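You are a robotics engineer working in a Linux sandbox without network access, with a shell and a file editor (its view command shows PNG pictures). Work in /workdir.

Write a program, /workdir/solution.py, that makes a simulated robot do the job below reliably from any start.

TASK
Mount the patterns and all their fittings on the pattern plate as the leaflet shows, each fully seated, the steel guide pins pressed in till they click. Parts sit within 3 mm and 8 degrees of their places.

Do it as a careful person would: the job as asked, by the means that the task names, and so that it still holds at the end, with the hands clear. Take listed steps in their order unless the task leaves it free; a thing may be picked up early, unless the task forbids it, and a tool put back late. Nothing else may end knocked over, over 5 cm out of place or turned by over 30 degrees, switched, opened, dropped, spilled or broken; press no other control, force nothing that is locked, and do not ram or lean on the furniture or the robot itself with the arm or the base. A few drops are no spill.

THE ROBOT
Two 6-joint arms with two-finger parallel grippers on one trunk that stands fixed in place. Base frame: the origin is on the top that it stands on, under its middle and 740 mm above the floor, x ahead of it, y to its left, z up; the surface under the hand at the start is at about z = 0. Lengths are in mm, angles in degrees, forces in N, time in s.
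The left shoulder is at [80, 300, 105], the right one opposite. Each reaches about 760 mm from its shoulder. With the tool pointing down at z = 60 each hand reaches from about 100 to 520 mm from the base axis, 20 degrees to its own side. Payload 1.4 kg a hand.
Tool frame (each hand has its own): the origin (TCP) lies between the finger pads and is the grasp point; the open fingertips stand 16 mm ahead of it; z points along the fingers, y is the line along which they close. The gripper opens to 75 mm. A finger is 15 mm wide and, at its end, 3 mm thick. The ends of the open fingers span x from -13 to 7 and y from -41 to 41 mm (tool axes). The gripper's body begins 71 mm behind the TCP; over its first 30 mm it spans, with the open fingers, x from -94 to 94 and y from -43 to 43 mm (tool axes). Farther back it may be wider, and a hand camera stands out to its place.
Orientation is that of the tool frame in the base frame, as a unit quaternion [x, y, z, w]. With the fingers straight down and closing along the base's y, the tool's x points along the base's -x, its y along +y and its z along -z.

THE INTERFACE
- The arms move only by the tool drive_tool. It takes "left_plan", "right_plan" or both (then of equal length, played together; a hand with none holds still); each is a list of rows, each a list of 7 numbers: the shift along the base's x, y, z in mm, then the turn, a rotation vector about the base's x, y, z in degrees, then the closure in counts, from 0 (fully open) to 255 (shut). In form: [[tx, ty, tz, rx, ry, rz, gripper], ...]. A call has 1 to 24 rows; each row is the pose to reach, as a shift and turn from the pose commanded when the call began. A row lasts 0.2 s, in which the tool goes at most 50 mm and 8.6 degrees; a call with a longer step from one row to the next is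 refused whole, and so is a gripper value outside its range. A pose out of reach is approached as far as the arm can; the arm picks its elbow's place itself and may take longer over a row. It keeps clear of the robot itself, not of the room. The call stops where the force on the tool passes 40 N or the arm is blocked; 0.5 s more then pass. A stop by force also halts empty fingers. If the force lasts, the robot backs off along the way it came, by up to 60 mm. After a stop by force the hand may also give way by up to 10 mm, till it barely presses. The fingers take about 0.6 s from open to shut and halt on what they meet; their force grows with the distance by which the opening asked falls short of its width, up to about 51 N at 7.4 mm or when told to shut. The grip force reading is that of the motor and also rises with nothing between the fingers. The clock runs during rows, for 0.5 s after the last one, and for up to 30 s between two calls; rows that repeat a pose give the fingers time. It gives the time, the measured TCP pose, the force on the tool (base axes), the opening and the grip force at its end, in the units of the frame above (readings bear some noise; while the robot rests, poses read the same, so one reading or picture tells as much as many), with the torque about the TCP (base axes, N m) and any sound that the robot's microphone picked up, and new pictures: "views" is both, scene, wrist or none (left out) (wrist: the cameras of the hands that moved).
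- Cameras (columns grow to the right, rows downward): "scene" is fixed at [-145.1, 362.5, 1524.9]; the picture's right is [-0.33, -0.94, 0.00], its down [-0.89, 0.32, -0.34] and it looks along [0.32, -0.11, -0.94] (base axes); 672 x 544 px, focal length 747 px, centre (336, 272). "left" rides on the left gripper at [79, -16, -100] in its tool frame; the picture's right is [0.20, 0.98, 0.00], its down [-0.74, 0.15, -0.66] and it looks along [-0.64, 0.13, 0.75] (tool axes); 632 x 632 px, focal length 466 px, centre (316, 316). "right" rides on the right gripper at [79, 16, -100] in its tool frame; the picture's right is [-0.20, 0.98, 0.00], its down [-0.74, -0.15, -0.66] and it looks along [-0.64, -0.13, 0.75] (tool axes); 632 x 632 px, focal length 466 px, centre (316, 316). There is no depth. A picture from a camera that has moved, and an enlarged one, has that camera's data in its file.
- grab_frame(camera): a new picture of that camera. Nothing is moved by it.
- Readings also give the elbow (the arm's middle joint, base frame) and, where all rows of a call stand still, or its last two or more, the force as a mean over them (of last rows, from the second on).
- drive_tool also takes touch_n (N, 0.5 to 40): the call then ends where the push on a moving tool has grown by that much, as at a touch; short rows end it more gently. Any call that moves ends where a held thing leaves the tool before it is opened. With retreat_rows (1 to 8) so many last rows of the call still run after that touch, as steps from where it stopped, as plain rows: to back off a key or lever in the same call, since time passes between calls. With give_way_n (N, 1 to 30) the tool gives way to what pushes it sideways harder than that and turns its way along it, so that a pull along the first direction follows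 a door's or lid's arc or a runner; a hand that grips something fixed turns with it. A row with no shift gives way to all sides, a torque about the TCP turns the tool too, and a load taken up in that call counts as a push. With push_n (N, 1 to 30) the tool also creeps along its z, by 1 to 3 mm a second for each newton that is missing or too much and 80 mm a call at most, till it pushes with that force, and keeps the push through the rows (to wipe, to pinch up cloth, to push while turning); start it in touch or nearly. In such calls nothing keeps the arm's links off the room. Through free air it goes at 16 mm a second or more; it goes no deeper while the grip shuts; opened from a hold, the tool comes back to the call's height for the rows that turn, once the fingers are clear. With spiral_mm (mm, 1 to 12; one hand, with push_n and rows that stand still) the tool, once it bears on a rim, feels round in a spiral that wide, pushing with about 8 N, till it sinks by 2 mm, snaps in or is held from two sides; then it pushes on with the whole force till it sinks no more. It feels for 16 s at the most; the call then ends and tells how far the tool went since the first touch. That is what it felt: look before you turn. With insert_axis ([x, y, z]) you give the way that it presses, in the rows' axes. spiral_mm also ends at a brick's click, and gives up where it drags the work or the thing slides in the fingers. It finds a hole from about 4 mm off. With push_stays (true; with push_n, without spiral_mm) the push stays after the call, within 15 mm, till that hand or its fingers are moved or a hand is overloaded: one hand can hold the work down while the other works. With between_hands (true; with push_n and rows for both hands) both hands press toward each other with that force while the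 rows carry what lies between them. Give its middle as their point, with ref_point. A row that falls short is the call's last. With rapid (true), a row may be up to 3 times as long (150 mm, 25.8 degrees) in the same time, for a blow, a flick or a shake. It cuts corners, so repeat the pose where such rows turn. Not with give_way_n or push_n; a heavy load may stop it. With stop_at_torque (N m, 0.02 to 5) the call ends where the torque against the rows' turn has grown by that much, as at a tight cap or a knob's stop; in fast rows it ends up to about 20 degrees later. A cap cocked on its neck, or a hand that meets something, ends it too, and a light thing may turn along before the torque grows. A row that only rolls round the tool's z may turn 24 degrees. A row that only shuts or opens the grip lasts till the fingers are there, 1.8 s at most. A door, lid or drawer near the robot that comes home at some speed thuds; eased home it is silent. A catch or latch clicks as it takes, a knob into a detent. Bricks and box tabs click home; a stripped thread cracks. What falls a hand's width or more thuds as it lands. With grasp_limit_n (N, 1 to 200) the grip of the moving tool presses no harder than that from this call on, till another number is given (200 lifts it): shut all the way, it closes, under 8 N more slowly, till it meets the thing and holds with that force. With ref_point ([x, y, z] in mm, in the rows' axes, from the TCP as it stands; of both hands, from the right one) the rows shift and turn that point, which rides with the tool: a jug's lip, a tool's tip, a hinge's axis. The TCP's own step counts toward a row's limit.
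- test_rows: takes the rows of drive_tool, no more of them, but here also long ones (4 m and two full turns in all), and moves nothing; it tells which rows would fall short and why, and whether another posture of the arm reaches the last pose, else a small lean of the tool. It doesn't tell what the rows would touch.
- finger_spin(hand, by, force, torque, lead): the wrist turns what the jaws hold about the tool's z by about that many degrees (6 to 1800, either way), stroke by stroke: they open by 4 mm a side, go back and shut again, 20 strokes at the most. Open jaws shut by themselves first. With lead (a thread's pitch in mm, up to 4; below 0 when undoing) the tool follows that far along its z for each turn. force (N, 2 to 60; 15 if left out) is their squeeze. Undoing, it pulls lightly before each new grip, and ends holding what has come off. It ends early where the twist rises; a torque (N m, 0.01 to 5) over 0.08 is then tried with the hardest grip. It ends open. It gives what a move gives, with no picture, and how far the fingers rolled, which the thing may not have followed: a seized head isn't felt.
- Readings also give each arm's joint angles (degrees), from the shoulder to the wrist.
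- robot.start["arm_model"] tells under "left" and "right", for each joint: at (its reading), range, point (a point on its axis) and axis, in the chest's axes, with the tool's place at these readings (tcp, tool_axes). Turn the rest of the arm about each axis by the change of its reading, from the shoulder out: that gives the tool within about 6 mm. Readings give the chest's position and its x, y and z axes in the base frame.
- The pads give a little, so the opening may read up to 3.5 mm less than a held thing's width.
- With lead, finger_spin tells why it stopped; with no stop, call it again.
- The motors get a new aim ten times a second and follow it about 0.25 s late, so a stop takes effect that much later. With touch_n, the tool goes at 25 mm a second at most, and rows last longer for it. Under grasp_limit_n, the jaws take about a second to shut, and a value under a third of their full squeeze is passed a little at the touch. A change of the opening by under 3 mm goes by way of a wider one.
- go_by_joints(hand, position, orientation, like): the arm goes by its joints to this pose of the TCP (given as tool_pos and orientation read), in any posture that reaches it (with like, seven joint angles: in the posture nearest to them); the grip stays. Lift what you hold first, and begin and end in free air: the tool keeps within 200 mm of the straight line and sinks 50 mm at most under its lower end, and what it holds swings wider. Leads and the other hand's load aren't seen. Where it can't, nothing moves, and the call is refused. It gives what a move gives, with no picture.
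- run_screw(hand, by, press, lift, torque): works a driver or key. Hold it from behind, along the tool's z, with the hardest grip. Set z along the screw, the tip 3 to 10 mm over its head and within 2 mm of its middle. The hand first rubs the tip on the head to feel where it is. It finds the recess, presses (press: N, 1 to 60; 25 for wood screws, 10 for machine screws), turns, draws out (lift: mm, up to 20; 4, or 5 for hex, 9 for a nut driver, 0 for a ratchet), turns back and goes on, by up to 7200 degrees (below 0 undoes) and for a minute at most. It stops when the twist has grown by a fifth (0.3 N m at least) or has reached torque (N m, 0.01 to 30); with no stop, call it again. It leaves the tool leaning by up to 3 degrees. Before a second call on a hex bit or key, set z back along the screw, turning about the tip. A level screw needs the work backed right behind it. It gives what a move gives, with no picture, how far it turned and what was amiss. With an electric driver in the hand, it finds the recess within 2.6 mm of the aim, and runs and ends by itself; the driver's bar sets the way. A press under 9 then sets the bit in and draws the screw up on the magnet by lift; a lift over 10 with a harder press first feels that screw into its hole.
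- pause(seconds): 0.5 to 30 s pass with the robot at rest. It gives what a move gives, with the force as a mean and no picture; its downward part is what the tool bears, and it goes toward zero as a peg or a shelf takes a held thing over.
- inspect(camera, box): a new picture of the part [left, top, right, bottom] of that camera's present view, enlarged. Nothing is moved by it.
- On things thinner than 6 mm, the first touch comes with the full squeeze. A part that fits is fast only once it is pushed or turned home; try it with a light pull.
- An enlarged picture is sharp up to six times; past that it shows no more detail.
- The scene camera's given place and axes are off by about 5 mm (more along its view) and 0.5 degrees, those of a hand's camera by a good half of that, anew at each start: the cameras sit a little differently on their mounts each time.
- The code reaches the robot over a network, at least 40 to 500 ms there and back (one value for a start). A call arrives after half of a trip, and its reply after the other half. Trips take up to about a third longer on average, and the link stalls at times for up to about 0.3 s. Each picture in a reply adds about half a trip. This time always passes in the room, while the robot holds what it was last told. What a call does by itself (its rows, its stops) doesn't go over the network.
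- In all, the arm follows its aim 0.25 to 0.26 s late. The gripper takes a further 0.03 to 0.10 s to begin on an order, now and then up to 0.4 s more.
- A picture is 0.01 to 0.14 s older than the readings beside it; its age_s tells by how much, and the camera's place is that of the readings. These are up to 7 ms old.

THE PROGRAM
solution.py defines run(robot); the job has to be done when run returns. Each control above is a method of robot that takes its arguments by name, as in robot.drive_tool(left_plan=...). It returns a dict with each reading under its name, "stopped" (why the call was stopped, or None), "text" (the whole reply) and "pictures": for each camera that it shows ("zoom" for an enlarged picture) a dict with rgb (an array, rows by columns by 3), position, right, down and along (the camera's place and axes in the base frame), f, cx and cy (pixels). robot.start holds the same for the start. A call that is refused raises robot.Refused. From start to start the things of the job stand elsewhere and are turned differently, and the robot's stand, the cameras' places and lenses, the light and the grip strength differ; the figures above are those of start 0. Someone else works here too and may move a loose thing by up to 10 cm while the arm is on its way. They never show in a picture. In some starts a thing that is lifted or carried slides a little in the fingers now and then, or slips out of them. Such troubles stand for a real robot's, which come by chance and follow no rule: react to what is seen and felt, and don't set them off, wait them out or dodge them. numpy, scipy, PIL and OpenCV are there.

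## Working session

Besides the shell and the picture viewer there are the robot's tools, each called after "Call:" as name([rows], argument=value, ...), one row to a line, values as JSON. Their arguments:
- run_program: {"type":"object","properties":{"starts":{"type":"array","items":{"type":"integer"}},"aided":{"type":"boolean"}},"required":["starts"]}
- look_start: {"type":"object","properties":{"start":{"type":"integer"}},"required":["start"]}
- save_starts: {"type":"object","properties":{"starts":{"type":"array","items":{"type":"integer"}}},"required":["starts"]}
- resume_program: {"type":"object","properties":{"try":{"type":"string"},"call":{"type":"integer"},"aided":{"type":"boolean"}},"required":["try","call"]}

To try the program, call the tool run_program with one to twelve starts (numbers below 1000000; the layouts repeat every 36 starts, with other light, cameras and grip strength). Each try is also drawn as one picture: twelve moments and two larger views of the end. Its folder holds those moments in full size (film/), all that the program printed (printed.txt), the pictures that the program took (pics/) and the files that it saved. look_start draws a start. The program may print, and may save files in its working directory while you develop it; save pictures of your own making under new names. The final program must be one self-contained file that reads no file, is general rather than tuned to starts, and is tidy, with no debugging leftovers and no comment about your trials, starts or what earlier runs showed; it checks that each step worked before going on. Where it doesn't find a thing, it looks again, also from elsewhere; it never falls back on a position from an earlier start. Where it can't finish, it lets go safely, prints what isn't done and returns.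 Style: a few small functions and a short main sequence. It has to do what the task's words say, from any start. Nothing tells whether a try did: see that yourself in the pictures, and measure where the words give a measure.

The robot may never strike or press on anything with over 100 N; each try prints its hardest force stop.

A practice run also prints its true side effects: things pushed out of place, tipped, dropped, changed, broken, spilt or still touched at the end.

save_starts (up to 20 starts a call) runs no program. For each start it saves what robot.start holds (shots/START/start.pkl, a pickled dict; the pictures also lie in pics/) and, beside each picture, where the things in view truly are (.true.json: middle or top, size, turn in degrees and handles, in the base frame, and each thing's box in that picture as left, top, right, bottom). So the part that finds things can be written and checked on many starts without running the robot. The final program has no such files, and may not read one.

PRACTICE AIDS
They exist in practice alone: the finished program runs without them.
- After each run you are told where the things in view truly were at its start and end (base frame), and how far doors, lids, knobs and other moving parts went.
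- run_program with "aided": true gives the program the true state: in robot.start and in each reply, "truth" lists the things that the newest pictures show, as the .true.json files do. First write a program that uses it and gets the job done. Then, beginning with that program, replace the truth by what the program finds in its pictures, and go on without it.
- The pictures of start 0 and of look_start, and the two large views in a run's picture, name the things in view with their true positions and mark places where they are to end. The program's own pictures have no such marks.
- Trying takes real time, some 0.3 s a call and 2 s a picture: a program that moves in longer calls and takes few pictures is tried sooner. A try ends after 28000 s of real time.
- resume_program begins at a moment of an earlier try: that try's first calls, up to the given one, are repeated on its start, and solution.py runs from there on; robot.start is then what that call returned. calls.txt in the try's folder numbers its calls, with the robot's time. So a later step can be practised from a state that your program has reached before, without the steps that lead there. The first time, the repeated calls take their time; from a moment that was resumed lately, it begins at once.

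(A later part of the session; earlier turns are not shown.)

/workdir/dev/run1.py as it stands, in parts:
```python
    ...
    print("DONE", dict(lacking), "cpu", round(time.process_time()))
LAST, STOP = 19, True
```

```bash
cd /workdir; sed -i 's/^LAST, STOP = 19, True/LAST, STOP = 19, False/' dev/run1.py; ./build.sh dev/run1.py; cat src/h_plan.py src/i_handle.py src/j_main.py
```

```text
2105 solution.py


# ---------------------------------------------------------------- planning

PAD = np.array([-2, 0, 10])  # the middle of the fingertips' pads
ALL_ROUND = range(0, 360, 15)
TILTS = [-90, -60, -50, -45, *range(-40, 41, 10), 45, 50, 55, 60, 75, 90]
FROM_THE_PEG = [-135, -120, -105, 105, 120, 135]  # more tilts, for a pin that lies pointing away
ASKEW = (0, -18, 18, -32, 32, -48, 48)  # how far from square the fingers may come at a part
SPARE = 14  # by how much the fingers open beyond what they take
HOVER = 45

# Where a part may be taken, the best first: x of the place, width, heights of the fingertips, headings of the hand,
# shifts along the heading.
GRIPS = {
    "sprue base": [(0, 46, (6, 9, 12), ALL_ROUND, (0,))],
    "runner bar": [(6, 18, (6, 9), (180,), (0, -14, 14, -40, 40, 62)), (-14, 18, (6, 9), (0,), (0, -14, 14, -40, 40)),
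                   (53.5, 34, (6, 9, 12), ALL_ROUND, (0,))],
    "gate block": [(0, 18, (6, 8, 10), (90, 270), (0, -2, 2, -4, 4)), (0, 26, (4, 7, 9), (0, 180), (0, -3, 3))],
    "flange pattern": [(0, 38, (20, 22), ALL_ROUND, (0,)), (0, 52, (6,), (0, 180), (0,))],
    "wheel pattern": [(0, 56, (8, 12, 15), ALL_ROUND, (0,))],
    "bearing pattern": [(0, 30, (26, 33), (0, 180), (0,)), (0, 48, (22, 24), (90, 270), (0,))],
    "lever pattern": [(-22.5, 34, (19.5, 21), ALL_ROUND, (0,))],
    "core print": [(0, 22, (13, 16, 19), ALL_ROUND, (0, -4, 4))],
    "sprue pin": [(0, 24, (38, 50, 27, 63), ALL_ROUND, (0, -4, 4))],
    "riser pin": [(0, 28, (28, 37, 20), ALL_ROUND, (0, -4, 4))],
    "guide pin": [(0, 16, (27, 36, 20), ALL_ROUND, (0, -4, 4))],
}


@dataclass
class Grasps:
    tools: np.ndarray  # the tool's poses in the part's frame
    holds: np.ndarray  # the same once the fingers, if they came askew, have squared the part
    askew: np.ndarray
    widths: np.ndarray
    openings: np.ndarray
    drawbacks: np.ndarray
    family: np.ndarray  # the same for grasps that the part's symmetry makes alike


@cache
def grasps(kind):
    shape, rows = SHAPES[kind], []
    for k, (x, width, heights, headings, shifts) in enumerate(GRIPS[kind]):
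        for variant, (height, shift, tilt) in enumerate(product(heights, shifts, TILTS + FROM_THE_PEG * (shape.peg > 0))):
            drawback = 2 * k + 0.4 * heights.index(height) + 0.25 * shifts.index(shift) + (shift / 25) ** 2
            skews = ASKEW[:7 if kind == "runner bar" else 5] if 30 <= abs(tilt) <= 50 and headings is not ALL_ROUND else (0,)
            for heading, askew in product(headings, skews):
                rows.append((x, height, shift, heading, askew, tilt, width, drawback + abs(askew) / 2,
                             (k * 1000 + variant) * 360 + heading % (shape.symmetry or 1)))
    x, height, shift, heading, askew, tilt, width, drawback, family = np.array(rows).T
    height = height + abs(rot(Y, tilt)[:, Z]) @ (7, 0, 6)
    pads = np.c_[x, 0 * x, height] + rot(Z, heading)[:, :, X] * shift[:, None]
    tools, holds = (pose(pads, pointing(heading + turn, tilt)) @ pose(-PAD) for turn in (askew, 0))
    opening = np.minimum(width + SPARE + 30 * (askew != 0), WIDE_OPEN)
    itself, free = Room([solid + (0, 0, 200) for solid in shape.solids]), np.ones(len(rows), bool)
    for poses, gaps in ((holds, width + 8), (tools, opening)):
        for w in set(gaps):
            free[gaps == w] &= itself.clear(apply(lifted(poses[gaps == w], 200), np.vstack(gripper_probes(w))), 1)
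    return Grasps(*(a[free] for a in (tools, holds, askew != 0, width, opening, drawback)), np.unique(family[free], return_inverse=True)[1])


def hover_height(thing):
    return max(HOVER, thing.corners[:, Z].max() - thing.pose[Z, 3] - 10)


def vouched(arm, way, cost, spare=2.5):
    """The costs of some grasps; of those that fold the arm far, only the ones that the robot has vouched for."""
    folds = fold(way).max(0)
    unsure = np.isfinite(cost) & (folds > SAFE_FOLD)
    sure, answers = np.where(unsure, np.inf, cost), []
    while unsure.any() and cost[unsure].min() < sure.min() + 4 and sum(answers) < 8 and len(answers) < 120:
        k = np.where(unsure, cost, np.inf).argmin()
        answers.append(fine := arm.may_fold(way[::-1, k], spare))
        alike = unsure & (abs(way[0] - way[0, k]).max(1) < 4.5 + spare) & ((folds < folds[k] + 0.5) if fine else (folds > folds[k] - 1))
        sure[alike], unsure[alike] = cost[alike] if fine else np.inf, False
    return vouched(arm, way, cost + 6, spare - 1.2) if answers and sure.min() == np.inf and spare > 1 else sure


def effort(arm, room, thing, T, which=True, ask=False):
    """How awkward each of the chosen grasps is with the thing at T; infinite where it can't be done."""
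    options = grasps(thing.kind)
    cost, tools = np.full(len(options.tools), np.inf), T @ options.tools
    which = which & (abs(tools[:, Z, Y]) < 0.55) & (tools[:, Z, Z] < -0.5)
    tools, openings, askew = tools[which], options.openings[which], options.askew[which]
    way = arm.joints(np.array([arm.above(tools, height) for height in (0, 15, hover_height(replace(thing, pose=T)))]), 1.5)
    q = arm.joints(tools) + 0 * way.sum(0)
    swept = apply(tools[askew] @ inv(options.holds[which][askew]), thing.shape.probes)
    swept = np.hstack([swept, (swept + apply(T, thing.shape.probes)) / 2])
    q[np.flatnonzero(askew)[~room.clear(swept * (1, 1, 0) + (0, 0, 9), 6)]] = np.nan
    tight = np.full(len(q), np.inf)
    for opening in set(openings):
        free = (openings == opening) & ~np.isnan(q[:, 0])
        for margin, drawback in ((2, 3), (4, 1.5), (7, 0.5), (12, 0)):
            free[free] = room.admits(arm, q[free], opening, margin, rise=1)
            tight[free] = drawback
    lean = np.degrees(np.arccos(-tools[:, Z, Z].clip(-1, 1)))
    cramped = (1 - arm.leeway(way).min(0) / (20, 20, 35, 15, 25, 18, 30, 10)).clip(0) ** 2 @ (4, 4, 5, 4, 4, 4, 8, 4)
    shunned = sum(4 * np.exp(-norm((q - setting) / (8, 8, 12, 15, 15, 30), axis=1) ** 2) for setting in arm.shunned)
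    leaning = (lean / (18 if thing.kind == "guide pin" else 30)) ** 2 + (q[:, 4] / 50) ** 2 + (tools[:, Z, Y] / 0.15) ** 2
    total = np.nan_to_num(tight + cramped + shunned + leaning, nan=np.inf, posinf=np.inf)
    total[(fold(way).max(0) > SAFE_FOLD) & (not ask)] = np.inf
    cost[which] = vouched(arm, way, total + options.drawbacks[which]) - options.drawbacks[which]
    return cost


@dataclass
class Move:
    cost: float
    arm: Arm
    grasp: int
    target: np.ndarray  # where the thing goes
    final: bool = False


def best_move(arm, thing, taking, target, placing):
    """The cheapest pair of like grasps for taking a thing and for setting it down at the target."""
    options = grasps(thing.kind)
    placing, cheapest = np.where(options.askew, np.inf, placing), np.full(len(placing), np.inf)
    np.minimum.at(cheapest, options.family, placing)
    total = taking + options.drawbacks + cheapest[options.family]
    take = total.argmin()
    place = np.where(options.family == options.family[take], placing, np.inf).argmin()
    return Move(total[take], arm, take, target @ options.holds[place] @ inv(options.holds[take]))


def kin(kind, cost, most=12):
    """The grasps that are like one of the cheapest."""
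    options = grasps(kind)
    ranked = options.family[np.argsort(cost + options.drawbacks)[:np.isfinite(cost).sum()]]
    return np.isin(options.family, list(dict.fromkeys(ranked))[:most])


def waypoints(bench, thing, goal, takers, placers, count=40):
    """Poses on free parts of the table in which a thing may be set down to be taken anew."""
    room, stances = bench.room(without=thing), thing.shape.stances[:1 + (thing.pose[Z, Z] < 0.5)]
    spots = np.insert(RANDOM.uniform((150, bench.table[0, Y] + 90), (560, bench.table[1, Y] - 90), (3000, 2)), 2, 0, 1)
    poses = pose(spots, rot(Z, RANDOM.uniform(0, 360, len(spots)))) @ np.array(stances)[RANDOM.integers(len(stances), size=len(spots))]
    poses = poses[room.clear(apply(poses, thing.shape.probes) * (1, 1, 0) + (0, 0, 9), 30)]
    strain = sum(np.min([abs(norm(poses[:, :2, 3] - arm.foot[:2, 3], axis=1) - 340).clip(60) for arm in arms or bench.arms], 0)
                 for arms in (takers, placers))
    detour = sum(norm(poses[:, :2, 3] - T[:2, 3], axis=1) for T in (thing.pose, goal))
    return poses[np.argsort(strain + detour / 8 + RANDOM.uniform(0, 100, len(poses)))[:count]]


def plan(bench, thing, goal):
    """The next move that brings a thing to its goal, or to where it can be taken anew."""
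    rooms = {arm: bench.room(arm, thing) for arm in bench.arms}
    taking, placing = ({arm: effort(arm, rooms[arm], thing, T, ask=True) for arm in rooms} for T in (thing.pose, lifted(goal, 2)))
    if thing.kind in ("gate block", "runner bar"):  # these need a camera that looks down on their seat
        shallow = (-(goal @ grasps(thing.kind).holds)[:, Z, X] - 0.15).clip(0)
        placing = {arm: cost + (shallow / 0.2) ** 2 for arm, cost in placing.items()}
    best = min((replace(best_move(arm, thing, taking[arm], goal, placing[arm]), final=True) for arm in rooms), key=lambda m: m.cost)
    if best.cost > 12:
        useful = {arm: kin(thing.kind, taking[arm]) | kin(thing.kind, placing[arm]) for arm in rooms}
        able = [[arm for arm in rooms if costs[arm].min() < 10] for costs in (taking, placing)]
        for T in waypoints(bench, thing, goal, *able):
            there = {arm: effort(arm, rooms[arm], thing, T, useful[arm]) for arm in rooms}
            first = min((best_move(arm, thing, taking[arm], T, there[arm]) for arm in rooms), key=lambda m: m.cost)
            onward = min(best_move(arm, thing, there[arm], goal, placing[arm]).cost for arm in rooms)
            first.cost += 6 + min(onward, 30 + norm(T[:2, 3] - goal[:2, 3]) / 20)
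            best = min(best, first, key=lambda m: m.cost)
    return best


# ---------------------------------------------------------------- handling

SLIDES = twist([(x, 0, z, 0, turn, 0) for turn, x, z in product((0, -14, 14), (0, -7, 7), (0, 7, -6))])
FEELERS = [(0, 0), (1.2, 0), (-1.2, 0), (0, 1.2), (0, -1.2), (3, 0), (-3, 0)]  # along and across the hand


def hover(bench, arm, poses):
    """Go to the first of some poses that the arm can reach with room to spare."""
    room, load = bench.room(arm, arm.held), arm.held and apply(arm.hold, arm.held.shape.probes)
    q = arm.joints(np.array(poses), 1)
    q[[fold(setting) > SAFE_FOLD and not arm.may_fold(setting[None], 0.5) for setting in q]] = np.nan
    worth = sum(2 * room.admits(arm, q, arm.opening, margin, load) for margin in (3, 10)) + ~np.isnan(q[:, 0]) + (q[:, 2] > 38)
    if not worth.any():
        raise Failure("it is out of reach")
    bench.travel(arm, q[worth.argmax()], room)


def approach(bench, thing, move):
    """Bring the open hand over a thing, and measure where the tool has to go to take it."""
    arm, planned, low = move.arm, thing.pose, hover_height(thing)
    grasp = grasps(thing.kind).tools[move.grasp]
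    roomy = bench.room(arm).admits(arm, arm.joints(arm.above(planned @ grasp, low)[None], 0), WIDE_OPEN, 6)
    arm.opening = WIDE_OPEN if roomy else grasps(thing.kind).openings[move.grasp]
    for heights in ((low + 50, low + 25, low), (low,)):
        hover(bench, arm, [arm.above(thing.pose @ grasp, height) for height in heights])
        view = bench.look(arm)
        observe(bench, view, thing)
        if thing not in bench.things or norm(thing.corners - apply(planned, thing.shape.corners), axis=1).max() > 14:
            raise Failure("it is not where it was")
    found = best_fit(view, thing, sight_shifts(view, thing, (2, 6, -1.5), (5, -5)), (5, 5, 5, 0.5, 0.5, 4), 12, others=bench.things)
    print("    take", untwist(inv(pose(thing.middle)) @ found.move @ pose(thing.middle)), round(found.share, 2), gap(planned, thing.pose))  #DBG
    if found.share < 0.4:
        bench.forget(thing, thing.middle)
        raise Failure("it can't be made out")
    return found.move @ thing.pose @ grasp


def take(bench, thing, move):
    arm, options, low = move.arm, grasps(thing.kind), hover_height(thing)
    T = approach(bench, thing, move)
    arm.opening = options.openings[move.grasp]
    arm.glide(arm.above(T, low - 25))
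    arm.settle(arm.above(T, low - 25), 3)
    arm.glide(arm.above(T, 10))
    arm.settle(T, 1.3)
    arm.taken = arm.hold = inv(arm.tool()) @ T @ inv(options.holds[move.grasp])
    arm.grip(0)
    print("    grip", arm.width, options.widths[move.grasp], gap(T, arm.tool()), arm.reply[arm.name + "_wrist_force"])  #DBG
    if abs(arm.width - options.widths[move.grasp] + 1) > 3.5:
        let_go(arm, options.openings[move.grasp], low)
        raise Failure("the fingers missed it")
    arm.held, arm.proof, thing.floor = thing, 0, -10
    arm.glide(arm.above(T, 15), arm.above(T, low))
    sight_held(bench, bench.look(arm))


def let_go(arm, opening, height):
    T, arm.held = arm.tool(), None
    arm.grip(min(opening, WIDE_OPEN))
    arm.glide(arm.above(T, 15), arm.above(T, height))


def unmoved(bench, view):
    """Whether the held thing has been seen before, and much of its outline is still in the same place."""
    arm = view.arm
    return arm.proof and best_fit(view, arm.held, [arm.tool() @ arm.hold @ inv(arm.held.pose)], [0.1] * 6, 2, others=bench.things).share > 0.6


def sight_held(bench, view):
    """Measure how the thing lies in the hand; it may have slid since it was taken."""
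    arm, thing = view.arm, view.arm.held
    axes, thing.pose = arm.tool() @ pose(PAD), arm.tool() @ arm.taken
    found = best_fit(view, thing, sight_shifts(view, thing, (0, 3, -3)), (2, 1.5, 2, 1.5, 4, 2), 12, axes, bench.things)
    print("    held", untwist(inv(axes) @ found.move @ axes), found.count, found.misses)  #DBG
    if found.misses > 5 + found.count / 6:
        slides, turn = (SLIDES[:9], 3) if thing.shape.peg else (SLIDES, 8)
        slid = best_fit(view, thing, axes @ slides @ inv(axes), (4, 2, 4, 2, turn, 4), 16, axes, bench.things)
        print("   slid?", bench.robot.n, untwist(inv(axes) @ slid.move @ axes), found.count, found.misses, slid.count, slid.misses)  #DBG
        if slid.share > max(found.share + 0.15, 0.7) and slid.count > found.count + 6 and not unmoved(bench, view):
            found, arm.taken, arm.proof = slid, inv(arm.tool()) @ slid.move @ thing.pose, 0
    if found.share > 0.55 and found.count > 0.7 * arm.proof:
        arm.hold, arm.proof = inv(arm.tool()) @ found.move @ thing.pose, max(found.count, arm.proof)
    thing.pose = arm.tool() @ arm.hold
    return found.misses < 15 + 2 * found.count


def sight_assembly(bench, view, point):
    """The move from where the plate and its parts are thought to be to where this view has them, if it does."""
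    axes = pose(point)
    found = fit(view, bench.mounted, (8, 8, 5, 1, 1, 1.5), 20, axes, bench.things)
    print("    plate", untwist(inv(axes) @ found.move @ axes), round(found.share, 2), found.count, np.sqrt(np.diag(found.spread)))  #DBG
    return found.move if found.share > 0.4 else None


def sight_mounted(bench, view, shift, thing, sigma, reach):
< truncated lines 263-275 >
...ew, target[:3, 3])
    if shift is None:
        raise Failure("the plate can't be made out")
    if holder is not bench.plate:
        found = sight_mounted(bench, view, shift, holder, (0.7, 0.7, 0.3, 0.2, 0.2, 0.5), 5)
        print("    holder", gap(holder.pose, found.move @ holder.pose), round(found.share, 2), found.count)  #DBG
        target = found.move @ target if found.share > 0.5 else target
    return shift @ target @ inv(arm.hold)


def seat_depth(thing):
    return thing.shape.peg or PLATE_TOP - RECESS_FLOOR


def clearances(bench, arm, target):
    """How high over its target the held thing just passes its neighbours, and how high it and the hand are well clear of them."""
    room, points = Room([solid for t in bench.mounted for solid in t.solids]), apply(target, arm.held.shape.probes)
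    hand = apply(target @ inv(arm.hold), np.vstack(gripper_probes(arm.width)))
    return -room.headroom(points, 3, 0), -room.headroom(np.vstack([points, hand]), 10, 0)


def press_home(arm, T, point):
    """Push a guide pin ever harder, and tell whether it clicked."""
    for force in (6, 9, 12, 15, 18, 22, 26):
        arm.creep(arm.pressing(T, point, force), 4, 4, 4)
        clicked = any(sound in str(arm.reply.get("heard")) for sound in ("snap", "click"))
        print("   press", force, gap(T, arm.tool()), arm.reply[arm.name + "_wrist_force"], arm.reply.get("heard"))  #DBG
        if clicked or (force > 10 and gap(T, arm.tool())[Z] > 5):
            break
    arm.creep(arm.pressing(T, point, 2), 6, 4, 4)
    return clicked


def slide_in(arm, T):
    """Dip a corner of a runner bar's free end into the groove, lay the bar down, and push it in till its eye drops."""
    seat = T @ arm.hold
    over, dipped, swept, laid, pushed = seat @ twist(
        [(3.5, 2.5, 14.5, 4, -4, 0), (3.5, 2.5, 7, 4, -4, 0), (3.5, -3.5, 5, 4, -4, 0), (3.5, 0, 3, 0, -2.7, 0), (-4.5, 0, 1.5, 0, -1.5, 0)]) @ inv(arm.hold)
    arm.settle(over, 0.8, 2)
    for step in (dipped, swept, *(arm.pressing(step, seat[:3, 3], 1.2) for step in (laid, pushed))):
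        arm.creep(step, 12, 12, 3)
        print("      slide", untwist(inv(seat) @ arm.tool() @ arm.hold))  #DBG


def rub(arm, T, way, height):
    """Move a thing that has met a rim to and fro on it, pressing lightly, and on down to a height over T."""
    stuck = gap(T, arm.tool())[Z]
    for reach, z in zip((3.5, -3.5, 1.5, 0), np.linspace(stuck - 3, min(height, stuck - 4), 4)):
        arm.creep(pose(reach * way + (0, 0, z)) @ T, 10, 10, 3 if reach else 6)
        print("      rub", reach, round(z, 1), (rot(Z, -yaw_of(T)) @ gap(T, arm.tool())[:3]))  #DBG


def lower(arm, T, first, last):
    """Bring the tool down by stages from one height over T to another, and tell whether it got there."""
    for height in np.linspace(first, last, 1 + int(np.ceil((first - last) / 7.5))):
        arm.creep(lifted(T, height), 10, 8, 6)
        print("      low", round(height, 1), (rot(Z, -yaw_of(T)) @ gap(T, arm.tool())[:3]))  #DBG
        for way in rot(Z, yaw_of(T)).T[:2]:
            if gap(T, arm.tool())[Z] > height + 2:
                rub(arm, T, way, height)
        if gap(T, arm.tool())[Z] > height + 4:
            return False
    return True


def push_in(arm, T, entry):
    """Try once to put the held thing into its seat, where the tool is at T."""
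    thing, point = arm.held, (T @ arm.hold)[:3, 3]
    sliding, catch = thing.kind == "runner bar" and entry < seat_depth(thing) + 2, 8 * (thing.kind == "guide pin")
    if sliding:
        slide_in(arm, T)
    else:
        arm.settle(lifted(T, entry + 2.5), 0.8, 2)
    if not lower(arm, T, 0 if sliding else entry - 4, catch):
        return False
    arm.creep(arm.pressing(T, point, 2), 4, 4, 6)
    print("     pressed", gap(T, arm.tool()))  #DBG
    proud = gap(T, arm.tool())[Z]
    return proud < 8.5 and press_home(arm, T, point) if catch else proud < 3.2


def insert(bench, move, holder):
    """Lower the held thing into its seat, feeling round for it if it meets the rim."""
    arm, thing, target = move.arm, move.arm.held, move.target
    entry, clear = clearances(bench, arm, target)
    thing.floor = target[Z, 3] + seat_depth(thing) + 1.5
    hover(bench, arm, [arm.above(target @ inv(arm.hold), clear + extra, clear + 6) for extra in (30, 45, 65, 18, 10)])
    T = line_up(bench, arm, target, holder)
    arm.glide(lifted(T, clear + 6))
    if clear > entry + 4:
        arm.settle(lifted(T, clear + 6), 2)
        T = line_up(bench, arm, target, holder)
        arm.creep(lifted(T, entry + 6), 16, 16, 4)
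    for ahead, aside in FEELERS:
        arm.settle(lifted(T, entry + 6), 4)
        T = line_up(bench, arm, target, holder)
        T = pose(rot(Z, yaw_of(T)) @ (ahead, aside, 0)) @ T
        if push_in(arm, T, entry):
            print("   peck", bench.robot.n, round(entry), (ahead, aside), round(clear), gap(T, arm.tool()), arm.reply[arm.name + "_wrist_force"])  #DBG
            return
        print("   peck", bench.robot.n, round(entry), (ahead, aside), round(clear), gap(T, arm.tool()), arm.reply[arm.name + "_wrist_force"])  #DBG
        arm.creep(lifted(T, entry + 3), 6, 2, 6)
    raise Failure("it does not go into its seat")


def close_views(bench, arm, thing, count=3):
    """Views of a thing from places that show it well."""
    room = bench.room(arm)
    stops = viewpoints(arm, room, [thing.middle], 170, 300, 3000)
    stops = stops[np.argsort(norm(stops - arm.q, axis=1))[:40]]
    worth = [showing(arm.blank_view(q), thing, bench.things) for q in stops]
    yield from views_from(bench, arm, room, stops[np.argsort(worth)[::-1][:count]])


def seated(bench, thing, views, needed=1):
    """Whether a thing is in its seat; views are taken until enough of them clearly show it there."""
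    errors = []
    for view in views:
        shift = sight_assembly(bench, view, thing.middle)
        found = shift is not None and sight_mounted(bench, view, shift, thing, (3, 3, 3, 2, 2, 2), 16)
        if found and found.count + found.misses > 7:
            off = apply(found.move, thing.corners) - thing.corners
            rise = off[:, Z].max() - min(off[:, Z].min(), 0)
            errors.append(max(rise, norm(off.mean(0)[:2]) - 0.7) if found.share > 0.5 else 6)
            print("   check", bench.robot.n, thing.kind, untwist(inv(thing.pose) @ found.move @ thing.pose), np.round(errors[-1], 1), found.count, found.misses)  #DBG
            if len(errors) >= needed and np.median(errors) < 1.5:
                return True
    return np.median(errors) < 3 if errors else needed == 1


def mount(bench, move, holder):
    arm, thing = move.arm, move.arm.held
    insert(bench, move, holder)
    arm.creep(arm.pressing(arm.tool(), move.target[:3, 3], 1), 2, 0, 4)
    thing.pose = move.target
    let_go(arm, grasps(thing.kind).widths[move.grasp] + SPARE, hover_height(thing))
    arm.grip(WIDE_OPEN)
    if not seated(bench, thing, chain([bench.look(arm)], close_views(bench, arm, thing))):
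        bench.forget(thing, thing.middle)
        raise Failure("it does not sit in its seat")
    bench.mounted.append(thing)


def set_down(bench, arm, target):
    """Stand the held thing on the table."""
    thing = arm.held
    thing.floor = -10
    hover(bench, arm, [arm.above(target @ inv(arm.hold), height) for height in (HOVER, 60, 80, 30)])
    sight_held(bench, bench.look(arm))
    T = target @ inv(arm.hold)
    arm.glide(arm.above(T, 12))
    arm.settle(arm.above(T, 12), 3)
    for height in (0, -4, -8, -12):
        arm.creep(lifted(T, height), 8)
        print("      down", height, gap(T, arm.tool()), arm.reply[arm.name + "_wrist_force"])  #DBG
        if gap(T, arm.tool())[Z] > height + 2.5:
            break
    arm.creep(lifted(arm.tool(), -1), 2, 0, 4)
    thing.pose = target
    let_go(arm, arm.width + SPARE, hover_height(thing))


# -------------------------------------------------------------------- task

PATIENCE = 4  # how often the same thing may go wrong with one part
PIN_HOLDERS = [("core print", ("flange pattern", "wheel pattern", "lever pattern")), ("sprue pin", ("sprue base",)),
               ("riser pin", ("runner bar",)), ("guide pin", ("bush",))]


def seats(bench):
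    """The leaflet's steps in their order: a kind of part, what takes it, and its pose there."""
    for kind, x, y, turn in RECESSES:
        yield kind, bench.plate, bench.plate.pose @ flat(x, y, RECESS_FLOOR, turn)
    for kind, holders in PIN_HOLDERS:
        for holder in [thing for thing in bench.mounted if thing.kind in holders]:
            x, z, _ = holder.shape.hole
            yield kind, holder, holder.pose @ flat(x, 0, z - SHAPES[kind].peg)


def filled(bench, kind, goal):
    return any(thing.kind == kind and norm(gap(thing.pose, goal)[:3]) < 10 for thing in bench.mounted)


def put_aside(bench, arm):
    """Set the held thing down on a free part of the table, upright if the hand can."""
    thing, room = arm.held, bench.room(arm, arm.held)
    targets = waypoints(bench, thing, arm.tool(), [arm], [arm], 400)
    turned = pose(R=rot(Z, RANDOM.uniform(-60, 60, len(targets))) @ (arm.tool() @ arm.hold)[:3, :3])
    turned[:, :3, 3] = targets[:, :3, 3] * (1, 1, 0) - apply(turned, thing.shape.corners).min(1) * (0, 0, 1)
    targets = np.vstack([targets, turned])
    low, high = (arm.joints(arm.above(targets @ inv(arm.hold), height), 6) for height in (6, HOVER))
    free = room.admits(arm, low + 0 * high, arm.width + SPARE, 8, rise=0)
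    if not free.any():
        raise Failure("there is no place to set it down")
    set_down(bench, arm, targets[free.argmax()])


def free_hands(bench):
    """Get both hands empty and clear of everything."""
    for arm in bench.arms:
        if arm.held and arm.width < 6:
            bench.forget(arm.held, arm.tool()[:3, 3])
            arm.held = None
        if not arm.held and arm.opening < arm.width + 6:
            arm.grip(min(arm.width + SPARE, WIDE_OPEN))
        if arm.held or arm.tool()[Z, 3] < 100:
            arm.withdraw()
        if arm.held:
            put_aside(bench, arm)


def choose(bench, kind, goal):
    """The nearest loose part of this kind that a hand can take, and its next move."""
    things = sorted((thing for thing in bench.loose() if thing.kind == kind), key=lambda t: norm(t.middle - goal[:3, 3]))
    for thing in things:
        move = plan(bench, thing, goal)
        if move.cost < np.inf:
            return thing, move
    for thing in things:
        bench.forget(thing, thing.middle)
    raise Failure("no hand can take it" if things else "it is nowhere to be seen")


def catch_up(bench, kind, goal):
    """Look for the parts that have strayed; one of this kind that proves to be in its seat stays there."""
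    while bench.last_seen:
        search(bench, *bench.last_seen.popitem())
    if not any(thing.kind == kind for thing in bench.loose()):
        search(bench, kind)
    for thing in bench.loose():
        places = apply(goal, thing.shape.corners)
        if thing.kind == kind and norm(thing.corners[:, None] - places, axis=2).min(1).max() < 7:
            found, thing.pose, thing.floor = thing.pose, goal, goal[Z, 3] + seat_depth(thing) + 1.5
            arm = min(bench.arms, key=lambda arm: arm.strain(thing.middle))
            if seated(bench, thing, close_views(bench, arm, thing), 2):
                bench.mounted.append(thing)
            else:
                thing.pose = found


def advance(bench, kind, holder, goal):
    """Make one move with a part of this kind: into its seat, or to where it can be taken anew."""
    thing, move = choose(bench, kind, goal)
    G = grasps(kind); print(f"  {kind} {thing.middle.round()} up {thing.pose[Z, Z]:.1f} {move.arm.name} c{move.cost:.1f} w{G.widths[move.grasp]} tilt {np.degrees(np.arcsin(-(move.target @ G.holds[move.grasp])[Z, X])):.0f} pad {apply(G.holds[move.grasp], [PAD])[0].round()} final {move.final} {move.target[:2, 3].round()} call {bench.robot.n} q {move.arm.joints(thing.pose @ G.tools[move.grasp], -90).round()}")  #DBG
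    arm, grasp = move.arm, grasps(kind).tools[move.grasp]
    arm.shunned.append(arm.joints(thing.pose @ grasp, -90))
    take(bench, thing, move)
    arm.shunned[-1] = arm.joints(move.target @ grasp, -90)
    if move.final:
        mount(bench, move, holder)
    else:
        set_down(bench, arm, move.target)
    arm.shunned.pop()


def fit_part(bench, kind, holder, goal):
    """Bring a part of this kind to its seat, trying again in other ways when something goes wrong."""
    troubles = Counter()
    for arm in bench.arms:
        arm.shunned = []
    for _ in range(16):
        try:
            free_hands(bench)
            catch_up(bench, kind, goal)
            if not filled(bench, kind, goal):
                advance(bench, kind, holder, goal)
        except Failure as failure:
            print("FAILURE", bench.robot.n, kind, failure)  #DBG
            troubles[str(failure)] += 1
        if filled(bench, kind, goal):
            return
        if max(troubles.values(), default=0) > PATIENCE:
            break
    print(f"A {kind} could not be mounted: {'; '.join(troubles) or 'it stayed out of reach'}.")


def inspect_work(bench):
    """Look at all mounted parts once more; those that have left their seats count as missing."""
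    parts = [thing for thing in bench.mounted if thing.kind in WANTED]
    for arm in bench.arms:
        own = [t for t in parts if norm(t.middle - arm.foot[:3, 3]) < norm(t.middle - bench.other(arm).foot[:3, 3])]
        views = sweep(bench, arm, np.array([t.middle for t in own]), 2, limit=4) if own else []
        for thing in own:
            clear = [view for view in views if showing(view, thing, bench.things) > 0.3]
            if not seated(bench, thing, chain(clear, close_views(bench, arm, thing))):
                print("UNSEATED", bench.robot.n, thing.kind, thing.middle)  #DBG
                bench.mounted.remove(thing)
                bench.forget(thing, thing.middle)


def finish(bench):
    """Leave both hands empty and clear of the work."""
    for _ in range(4):
        try:
            free_hands(bench)
            for arm in bench.arms:
                bench.park(arm)
            return
        except Failure as failure:
            print(f"The hands are not yet clear: {failure}.")


def assemble(bench):
    """Fill the empty seats in the leaflet's order, then check them all."""
    for kind, holder, goal in seats(bench):
        if not filled(bench, kind, goal):
            fit_part(bench, kind, holder, goal)
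    finish(bench)
    inspect_work(bench)


def run(robot):
    bench = Bench(robot)
    try:
        survey(bench)
        for _ in range(2):
            if bench.lacking():
                assemble(bench)
    except (Failure, robot.Refused) as failure:
        print(f"The job had to be broken off: {failure}.")
    finish(bench)
    print("Not mounted: " + ", ".join(bench.lacking().elements()) if bench.lacking() else "All parts are mounted.")
```

Call:
run_program(starts=[11,13,17,18,19,20,22,23])

```text
start 11: the program ran to its end; ended at 1989 s after 980 calls; force stops 0; side effects: none; picture: runs/041_start11/film.png
truly, at the start (base frame, mm): flange pattern middle [178.0, 453.0, 17.0], turned -116.0 degrees; wheel pattern middle [330.0, 448.0, 16.0], turned -111.0 degrees; bearing pattern middle [415.0, 517.0, 25.0], turned -98.0 degrees; lever pattern middle [548.0, 464.0, 16.0], turned -7.0 degrees; sprue base middle [500.0, -72.0, 13.0], turned -79.0 degrees; runner bar middle [273.0, 660.0, 12.0], turned -143.0 degrees; runner bar middle [527.0, 591.0, 12.0], turned 104.0 degrees; gate block middle [97.0, -67.0, 9.0], turned 9.0 degrees; gate block middle [577.0, -148.0, 9.0], turned 83.0 degrees; gate block middle [139.0, -223.0, 9.0], turned -41.0 degrees; gate block middle [413.0, -102.0, 9.0], turned 44.0 degrees; core print middle [156.0, 36.0, 16.0], turned -146.0 degrees; core print middle [186.0, -105.0, 16.0], turned -30.0 degrees; core print middle [534.0, -244.0, 16.0], turned -103.0 degrees; riser pin middle [336.0, -85.0, 31.0], turned -117.0 degrees; riser pin middle [461.0, -391.0, 31.0], turned 158.0 degrees
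truly, at the end (base frame, mm): flange pattern middle [412.0, 248.0, 31.0], turned 90.0 degrees; wheel pattern middle [414.0, 92.0, 30.0], turned -159.0 degrees; bearing pattern middle [295.0, 249.0, 39.0], turned 90.0 degrees; lever pattern middle [291.0, 69.0, 30.0], turned -90.0 degrees; sprue base middle [350.0, 170.0, 27.0], turned -38.0 degrees; runner bar middle [350.0, 265.0, 26.0], turned 90.0 degrees; runner bar middle [349.0, 76.0, 26.0], turned -90.0 degrees; gate block middle [373.0, 247.0, 23.0], turned 90.0 degrees; gate block middle [327.0, 91.0, 23.0], turned -90.0 degrees; gate block middle [372.0, 91.0, 23.0], turned 90.0 degrees; gate block middle [327.0, 248.0, 23.0], turned 90.0 degrees; core print middle [411.0, 248.0, 53.0], turned -91.0 degrees; core print middle [414.0, 91.0, 50.0], turned 76.0 degrees; core print middle [291.0, 92.0, 50.0], turned -42.0 degrees; riser pin middle [350.0, 23.0, 57.0], turned -93.0 degrees; riser pin middle [351.0, 318.0, 57.0], turned -129.0 degrees
survey 99 27 Counter() []
DONE {} cpu 132

start 13: the program ran to its end; ended at 2071 s after 1277 calls; force stops 0; side effects: none; picture: runs/041_start13/film.png
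truly, at the start (base frame, mm): flange pattern middle [196.0, 578.0, 17.0], turned 1.0 degrees; wheel pattern middle [292.0, 486.0, 16.0], turned 180.0 degrees; bearing pattern middle [324.0, 629.0, 25.0], turned -52.0 degrees; lever pattern middle [470.0, 498.0, 16.0], turned -106.0 degrees; sprue base middle [584.0, 25.0, 13.0], turned -140.0 degrees; runner bar middle [619.0, 681.0, 12.0], turned -165.0 degrees; runner bar middle [445.0, 675.0, 12.0], turned -84.0 degrees; gate block middle [194.0, 116.0, 9.0], turned -119.0 degrees; gate block middle [214.0, -142.0, 9.0], turned -175.0 degrees; gate block middle [494.0, 106.0, 9.0], turned -133.0 degrees; gate block middle [134.0, -252.0, 9.0], turned 53.0 degrees; core print middle [233.0, -50.0, 16.0], turned 83.0 degrees; core print middle [457.0, -260.0, 16.0], turned -44.0 degrees; core print middle [586.0, -228.0, 16.0], turned 30.0 degrees; riser pin middle [577.0, -99.0, 31.0], turned -141.0 degrees; riser pin middle [408.0, -267.0, 31.0], turned -173.0 degrees
truly, at the end (base frame, mm): flange pattern middle [412.0, 298.0, 31.0], turned -89.0 degrees; wheel pattern middle [414.0, 142.0, 30.0], turned -50.0 degrees; bearing pattern middle [295.0, 299.0, 39.0], turned 90.0 degrees; lever pattern middle [291.0, 119.0, 30.0], turned -89.0 degrees; sprue base middle [349.0, 220.0, 27.0], turned -106.0 degrees; runner bar middle [349.0, 314.0, 26.0], turned 90.0 degrees; runner bar middle [350.0, 125.0, 26.0], turned -90.0 degrees; gate block middle [327.0, 297.0, 23.0], turned -90.0 degrees; gate block middle [327.0, 141.0, 23.0], turned -90.0 degrees; gate block middle [372.0, 298.0, 23.0], turned -90.0 degrees; gate block middle [134.0, -252.0, 9.0], turned 53.0 degrees; core print middle [412.0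, 298.0, 53.0], turned 146.0 degrees; core print middle [414.0, 141.0, 50.0], turned 73.0 degrees; core print middle [291.0, 141.0, 50.0], turned 88.0 degrees; riser pin middle [350.0, 71.0, 57.0], turned -117.0 degrees; riser pin middle [349.0, 368.0, 57.0], turned -131.0 degrees
survey 97 35 Counter() []
FAILURE 114 runner bar it slipped out of the fingers
FAILURE 397 lever pattern it slipped out of the fingers
FAILURE 613 gate block the hand can't reach there
FAILURE 647 gate block the hand can't reach there
FAILURE 682 gate block the hand can't reach there
FAILURE 714 gate block the hand can't reach there
FAILURE 749 gate block the hand can't reach there
A gate block could not be mounted: the hand can't reach there.
FAILURE 964 guide pin it slipped out of the fingers
FAILURE 1111 gate block the hand can't reach there
FAILURE 1145 gate block the hand can't reach there
FAILURE 1179 gate block the hand can't reach there
FAILURE 1214 gate block the hand can't reach there
FAILURE 1259 gate block the hand can't reach there
A gate block could not be mounted: the hand can't reach there.
DONE {'gate block': 1} cpu 199

start 17: the program ran to its end; ended at 2162 s after 1032 calls; force stops 0; side effects: none; picture: runs/041_start17/film.png
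truly, at the start (base frame, mm): flange pattern middle [367.0, 495.0, 17.0], turned 40.0 degrees; wheel pattern middle [123.0, 456.0, 16.0], turned -157.0 degrees; bearing pattern middle [539.0, 337.0, 25.0], turned -135.0 degrees; lever pattern middle [517.0, 484.0, 16.0], turned 106.0 degrees; sprue base middle [566.0, -39.0, 13.0], turned 0.0 degrees; runner bar middle [307.0, 676.0, 12.0], turned -12.0 degrees; runner bar middle [598.0, 591.0, 12.0], turned -173.0 degrees; gate block middle [342.0, -272.0, 9.0], turned -140.0 degrees; gate block middle [195.0, 114.0, 9.0], turned 62.0 degrees; gate block middle [507.0, -44.0, 9.0], turned -64.0 degrees; gate block middle [182.0, -38.0, 9.0], turned 173.0 degrees; core print middle [412.0, -293.0, 16.0], turned -160.0 degrees; core print middle [115.0, 39.0, 16.0], turned 145.0 degrees; core print middle [381.0, -81.0, 16.0], turned -105.0 degrees; riser pin middle [614.0, -110.0, 31.0], turned 135.0 degrees; riser pin middle [298.0, -42.0, 31.0], turned -87.0 degrees
truly, at the end (base frame, mm): flange pattern middle [412.0, 297.0, 31.0], turned 90.0 degrees; wheel pattern middle [414.0, 142.0, 30.0], turned -162.0 degrees; bearing pattern middle [295.0, 297.0, 39.0], turned -90.0 degrees; lever pattern middle [292.0, 119.0, 30.0], turned -89.0 degrees; sprue base middle [350.0, 220.0, 27.0], turned 64.0 degrees; runner bar middle [350.0, 314.0, 26.0], turned 89.0 degrees; runner bar middle [350.0, 126.0, 26.0], turned -89.0 degrees; gate block middle [372.0, 142.0, 23.0], turned 90.0 degrees; gate block middle [327.0, 297.0, 23.0], turned 90.0 degrees; gate block middle [372.0, 297.0, 23.0], turned -90.0 degrees; gate block middle [327.0, 141.0, 23.0], turned -90.0 degrees; core print middle [291.0, 141.0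, 50.0], turned -100.0 degrees; core print middle [413.0, 142.0, 50.0], turned -166.0 degrees; core print middle [413.0, 297.0, 53.0], turned -26.0 degrees; riser pin middle [350.0, 367.0, 57.0], turned -150.0 degrees; riser pin middle [350.0, 73.0, 57.0], turned -80.0 degrees
survey 101 42 Counter() []
FAILURE 167 runner bar it does not sit in its seat
FAILURE 198 runner bar it is not where it was
FAILURE 383 bearing pattern it slipped out of the fingers
DONE {} cpu 167

start 18: the program ran to its end; ended at 1879 s after 938 calls; force stops 0; side effects: none; picture: runs/041_start18/film.png
truly, at the start (base frame, mm): flange pattern middle [102.0, 499.0, 17.0], turned -56.0 degrees; wheel pattern middle [302.0, 503.0, 16.0], turned 172.0 degrees; bearing pattern middle [467.0, 465.0, 25.0], turned -174.0 degrees; lever pattern middle [518.0, 551.0, 16.0], turned 155.0 degrees; sprue base middle [637.0, -48.0, 13.0], turned 125.0 degrees; runner bar middle [500.0, 714.0, 12.0], turned -141.0 degrees; gate block middle [240.0, 1.0, 9.0], turned 89.0 degrees; gate block middle [532.0, 143.0, 9.0], turned -118.0 degrees; gate block middle [544.0, 81.0, 9.0], turned -105.0 degrees; gate block middle [373.0, -26.0, 9.0], turned 29.0 degrees; core print middle [89.0, -69.0, 16.0], turned 153.0 degrees; core print middle [240.0, -50.0, 16.0], turned -39.0 degrees; core print middle [340.0, -249.0, 16.0], turned -26.0 degrees; riser pin middle [564.0, -65.0, 31.0], turned 131.0 degrees; riser pin middle [244.0, -253.0, 31.0], turned 76.0 degrees; sprue pin middle [139.0, -135.0, 41.0], turned -13.0 degrees
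truly, at the end (base frame, mm): flange pattern middle [412.0, 298.0, 31.0], turned -90.0 degrees; wheel pattern middle [414.0, 142.0, 30.0], turned 107.0 degrees; bearing pattern middle [295.0, 298.0, 39.0], turned -90.0 degrees; lever pattern middle [291.0, 119.0, 30.0], turned -90.0 degrees; sprue base middle [349.0, 220.0, 27.0], turned -175.0 degrees; runner bar middle [350.0, 126.0, 26.0], turned -90.0 degrees; runner bar middle [349.0, 314.0, 26.0], turned 90.0 degrees; gate block middle [327.0, 142.0, 23.0], turned 90.0 degrees; gate block middle [327.0, 298.0, 23.0], turned -90.0 degrees; gate block middle [372.0, 297.0, 23.0], turned -89.0 degrees; gate block middle [372.0, 142.0, 23.0], turned 90.0 degrees; core print middle [414.0, 142.0, 50.0], turned -133.0 degrees; core print middle [412.0, 298.0, 53.0], turned 41.0 degrees; core print middle [291.0, 142.0, 50.0], turned -44.0 degrees; riser pin middle [349.0, 72.0, 57.0], turned 161.0 degrees; riser pin middle [350.0, 367.0, 57.0], turned 161.0 degrees
survey 104 44 Counter() [('lever pattern', 0.58)]
FAILURE 334 bearing pattern it is not where it was
DONE {} cpu 147

start 19: the program ran to its end; ended at 2260 s after 1037 calls; force stops 0; side effects: none; picture: runs/041_start19/film.png
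truly, at the start (base frame, mm): flange pattern middle [337.0, 718.0, 17.0], turned -121.0 degrees; wheel pattern middle [613.0, 681.0, 16.0], turned -9.0 degrees; bearing pattern middle [226.0, 498.0, 25.0], turned -7.0 degrees; lever pattern middle [361.0, 548.0, 16.0], turned 45.0 degrees; sprue base middle [435.0, -35.0, 13.0], turned 114.0 degrees; runner bar middle [199.0, 605.0, 12.0], turned 142.0 degrees; runner bar middle [495.0, 584.0, 12.0], turned -175.0 degrees; gate block middle [75.0, 36.0, 9.0], turned 97.0 degrees; gate block middle [256.0, -8.0, 9.0], turned 24.0 degrees; gate block middle [564.0, -112.0, 9.0], turned -107.0 degrees; gate block middle [112.0, -64.0, 9.0], turned -8.0 degrees; core print middle [442.0, -317.0, 16.0], turned 32.0 degrees; core print middle [176.0, -192.0, 16.0], turned -28.0 degrees; core print middle [191.0, -34.0, 16.0], turned -71.0 degrees; riser pin middle [311.0, -16.0, 31.0], turned -57.0 degrees; riser pin middle [673.0, 1.0, 31.0], turned -96.0 degrees
truly, at the end (base frame, mm): flange pattern middle [413.0, 297.0, 31.0], turned 90.0 degrees; wheel pattern middle [414.0, 142.0, 30.0], turned -67.0 degrees; bearing pattern middle [295.0, 298.0, 39.0], turned 90.0 degrees; lever pattern middle [292.0, 119.0, 30.0], turned -90.0 degrees; sprue base middle [350.0, 220.0, 27.0], turned 96.0 degrees; runner bar middle [350.0, 315.0, 26.0], turned 90.0 degrees; runner bar middle [350.0, 126.0, 26.0], turned -90.0 degrees; gate block middle [372.0, 298.0, 23.0], turned -90.0 degrees; gate block middle [327.0, 298.0, 23.0], turned 90.0 degrees; gate block middle [372.0, 142.0, 23.0], turned 91.0 degrees; gate block middle [327.0, 142.0, 23.0], turned 90.0 degrees; core print middle [293.0, 142.0, 50.0], turned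 90.0 degrees; core print middle [414.0, 143.0, 50.0], turned 21.0 degrees; core print middle [413.0, 297.0, 53.0], turned 12.0 degrees; riser pin middle [350.0, 73.0, 57.0], turned -42.0 degrees; riser pin middle [350.0, 368.0, 57.0], turned -109.0 degrees
survey 151 52 Counter() []
FAILURE 210 runner bar it slipped out of the fingers
FAILURE 343 flange pattern it slipped out of the fingers
DONE {} cpu 152

start 20: the program ran to its end; ended at 3072 s after 2276 calls; force stops 0; side effects: none; picture: runs/041_start20/film.png
truly, at the start (base frame, mm): flange pattern middle [166.0, 450.0, 17.0], turned -51.0 degrees; wheel pattern middle [438.0, 293.0, 16.0], turned -155.0 degrees; bearing pattern middle [-34.0, 212.0, 25.0], turned 15.0 degrees; lever pattern middle [470.0, 502.0, 16.0], turned 92.0 degrees; sprue base middle [560.0, -136.0, 13.0], turned 1.0 degrees; runner bar middle [29.0, 499.0, 12.0], turned 28.0 degrees; runner bar middle [370.0, 582.0, 12.0], turned -55.0 degrees; gate block middle [445.0, -72.0, 9.0], turned -135.0 degrees; gate block middle [363.0, -437.0, 9.0], turned 50.0 degrees; gate block middle [227.0, -167.0, 9.0], turned -92.0 degrees; core print middle [339.0, -369.0, 16.0], turned 7.0 degrees; core print middle [38.0, 94.0, 16.0], turned -103.0 degrees; core print middle [242.0, -123.0, 16.0], turned 24.0 degrees; riser pin middle [462.0, -13.0, 31.0], turned -143.0 degrees; riser pin middle [-19.0, -259.0, 31.0], turned -153.0 degrees; sprue pin middle [369.0, -153.0, 41.0], turned -94.0 degrees
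truly, at the end (base frame, mm): flange pattern middle [312.0, 198.0, 31.0], turned -90.0 degrees; wheel pattern middle [314.0, 42.0, 30.0], turned 158.0 degrees; bearing pattern middle [195.0, 197.0, 39.0], turned 90.0 degrees; lever pattern middle [191.0, 19.0, 30.0], turned -90.0 degrees; sprue base middle [250.0, 119.0, 27.0], turned 46.0 degrees; runner bar middle [250.0, 25.0, 26.0], turned -90.0 degrees; runner bar middle [249.0, 214.0, 26.0], turned 90.0 degrees; gate block middle [272.0, 198.0, 23.0], turned -90.0 degrees; gate block middle [227.0, 41.0, 23.0], turned -90.0 degrees; gate block middle [227.0, 198.0, 23.0], turned 90.0 degrees; core print middle [191.0, 42.0, 50.0], turned 81.0 degrees; core print middle [312.0, 198.0, 53.0], turned -26.0 degrees; core print middle [314.0, 42.0, 50.0], turned 41.0 degrees; riser pin middle [-19.0, -259.0, 31.0], turned -153.0 degrees; sprue pin middle [250.0, 119.0, 69.0], turned -7.0 degrees; guide pin middle [333.0, -43.0, 54.0], turned -38.0 degrees
survey 138 39 Counter({'riser pin': 1}) []
FAILURE 957 riser pin it is nowhere to be seen
FAILURE 998 riser pin it is nowhere to be seen
FAILURE 1037 riser pin it is nowhere to be seen
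FAILURE 1089 riser pin it is nowhere to be seen
FAILURE 1142 riser pin it is nowhere to be seen
A riser pin could not be mounted: it is nowhere to be seen.
FAILURE 1291 guide pin the arm met something
FAILURE 1588 riser pin no hand can take it
FAILURE 1755 riser pin no hand can take it
FAILURE 1926 riser pin no hand can take it
FAILURE 2083 riser pin no hand can take it
FAILURE 2256 riser pin no hand can take it
A riser pin could not be mounted: no hand can take it.
DONE {'riser pin': 1} cpu 205

start 22: the program ran to its end; ended at 1662 s after 925 calls; force stops 0; side effects: none; picture: runs/041_start22/film.png
truly, at the start (base frame, mm): flange pattern middle [157.0, -20.0, 17.0], turned 94.0 degrees; bearing pattern middle [132.0, 132.0, 25.0], turned 19.0 degrees; lever pattern middle [419.0, 95.0, 16.0], turned 68.0 degrees; sprue base middle [676.0, -531.0, 13.0], turned -130.0 degrees; runner bar middle [545.0, 173.0, 12.0], turned 172.0 degrees; runner bar middle [471.0, 327.0, 12.0], turned 10.0 degrees; gate block middle [188.0, -385.0, 9.0], turned -20.0 degrees; gate block middle [229.0, -465.0, 9.0], turned 23.0 degrees; gate block middle [178.0, -547.0, 9.0], turned 25.0 degrees; gate block middle [499.0, -141.0, 9.0], turned -17.0 degrees; core print middle [118.0, -227.0, 16.0], turned -68.0 degrees; core print middle [305.0, -449.0, 16.0], turned 4.0 degrees; core print middle [584.0, -621.0, 16.0], turned 92.0 degrees; riser pin middle [658.0, -395.0, 31.0], turned -15.0 degrees; riser pin middle [237.0, -648.0, 31.0], turned 172.0 degrees; sprue pin middle [451.0, -436.0, 41.0], turned 121.0 degrees
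truly, at the end (base frame, mm): flange pattern middle [412.0, -102.0, 31.0], turned 90.0 degrees; wheel pattern middle [414.0, -258.0, 30.0], turned -157.0 degrees; bearing pattern middle [295.0, -103.0, 39.0], turned 90.0 degrees; lever pattern middle [291.0, -280.0, 30.0], turned -90.0 degrees; sprue base middle [350.0, -180.0, 27.0], turned -54.0 degrees; runner bar middle [349.0, -274.0, 26.0], turned -90.0 degrees; runner bar middle [349.0, -86.0, 26.0], turned 90.0 degrees; gate block middle [372.0, -103.0, 23.0], turned -90.0 degrees; gate block middle [327.0, -258.0, 23.0], turned 90.0 degrees; gate block middle [372.0, -258.0, 23.0], turned 91.0 degrees; gate block middle [326.0, -103.0, 23.0], turned -90.0 degrees; core print middle [412.0, -102.0, 53.0], turned 54.0 degrees; core print middle [414.0, -259.0, 50.0], turned 48.0 degrees; core print middle [291.0, -258.0, 50.0], turned 80.0 degrees; riser pin middle [349.0, -328.0, 57.0], turned -16.0 degrees; riser pin middle [350.0, -33.0, 57.0], turned -73.0 degrees
survey 103 45 Counter() []
FAILURE 188 runner bar the hand can't reach there
FAILURE 861 guide pin it is not where it was
DONE {} cpu 147

start 23: the program ran to its end; ended at 1745 s after 943 calls; force stops 0; side effects: none; picture: runs/041_start23/film.png
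truly, at the start (base frame, mm): flange pattern middle [219.0, 602.0, 17.0], turned 40.0 degrees; wheel pattern middle [181.0, 480.0, 16.0], turned 169.0 degrees; bearing pattern middle [227.0, 755.0, 25.0], turned -128.0 degrees; lever pattern middle [485.0, 636.0, 16.0], turned -121.0 degrees; sprue base middle [631.0, -150.0, 13.0], turned 125.0 degrees; runner bar middle [335.0, 657.0, 12.0], turned 114.0 degrees; runner bar middle [629.0, 594.0, 12.0], turned 87.0 degrees; gate block middle [210.0, 148.0, 9.0], turned 33.0 degrees; gate block middle [526.0, -57.0, 9.0], turned 0.0 degrees; gate block middle [294.0, 98.0, 9.0], turned -16.0 degrees; gate block middle [514.0, 127.0, 9.0], turned -48.0 degrees; core print middle [185.0, 85.0, 16.0], turned -146.0 degrees; core print middle [119.0, 3.0, 16.0], turned 98.0 degrees; core print middle [206.0, -10.0, 16.0], turned 155.0 degrees; riser pin middle [499.0, -159.0, 31.0], turned 65.0 degrees; riser pin middle [403.0, 57.0, 31.0], turned -67.0 degrees
truly, at the end (base frame, mm): flange pattern middle [412.0, 398.0, 31.0], turned -90.0 degrees; wheel pattern middle [414.0, 242.0, 30.0], turned -73.0 degrees; bearing pattern middle [295.0, 397.0, 39.0], turned -90.0 degrees; lever pattern middle [291.0, 219.0, 30.0], turned -90.0 degrees; sprue base middle [350.0, 320.0, 27.0], turned -6.0 degrees; runner bar middle [350.0, 226.0, 26.0], turned -90.0 degrees; runner bar middle [349.0, 414.0, 26.0], turned 90.0 degrees; gate block middle [327.0, 243.0, 23.0], turned 90.0 degrees; gate block middle [372.0, 242.0, 23.0], turned 90.0 degrees; gate block middle [327.0, 398.0, 23.0], turned 90.0 degrees; gate block middle [372.0, 398.0, 23.0], turned -90.0 degrees; core print middle [412.0, 398.0, 53.0], turned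 -9.0 degrees; core print middle [291.0, 241.0, 50.0], turned 97.0 degrees; core print middle [413.0, 242.0, 50.0], turned -146.0 degrees; riser pin middle [349.0, 468.0, 57.0], turned 134.0 degrees; riser pin middle [350.0, 173.0, 57.0], turned -66.0 degrees
survey 98 34 Counter() []
DONE {} cpu 133
```

```bash
cd /workdir; cat dev/d.sh; grep -n -A12 "gate block \[13" runs/041_start13/dbg.txt | cut -c1-220 | head -90
```

```text
#!/bin/bash
# d.sh [run]  short debug log
r=${1:-$(ls -d /workdir/runs/* | tail -1)}; [ -d $r ] || r=/workdir/runs/$r
grep -v 'settle\|    held\|    plate' $r/dbg.txt | cut -c1-175
```

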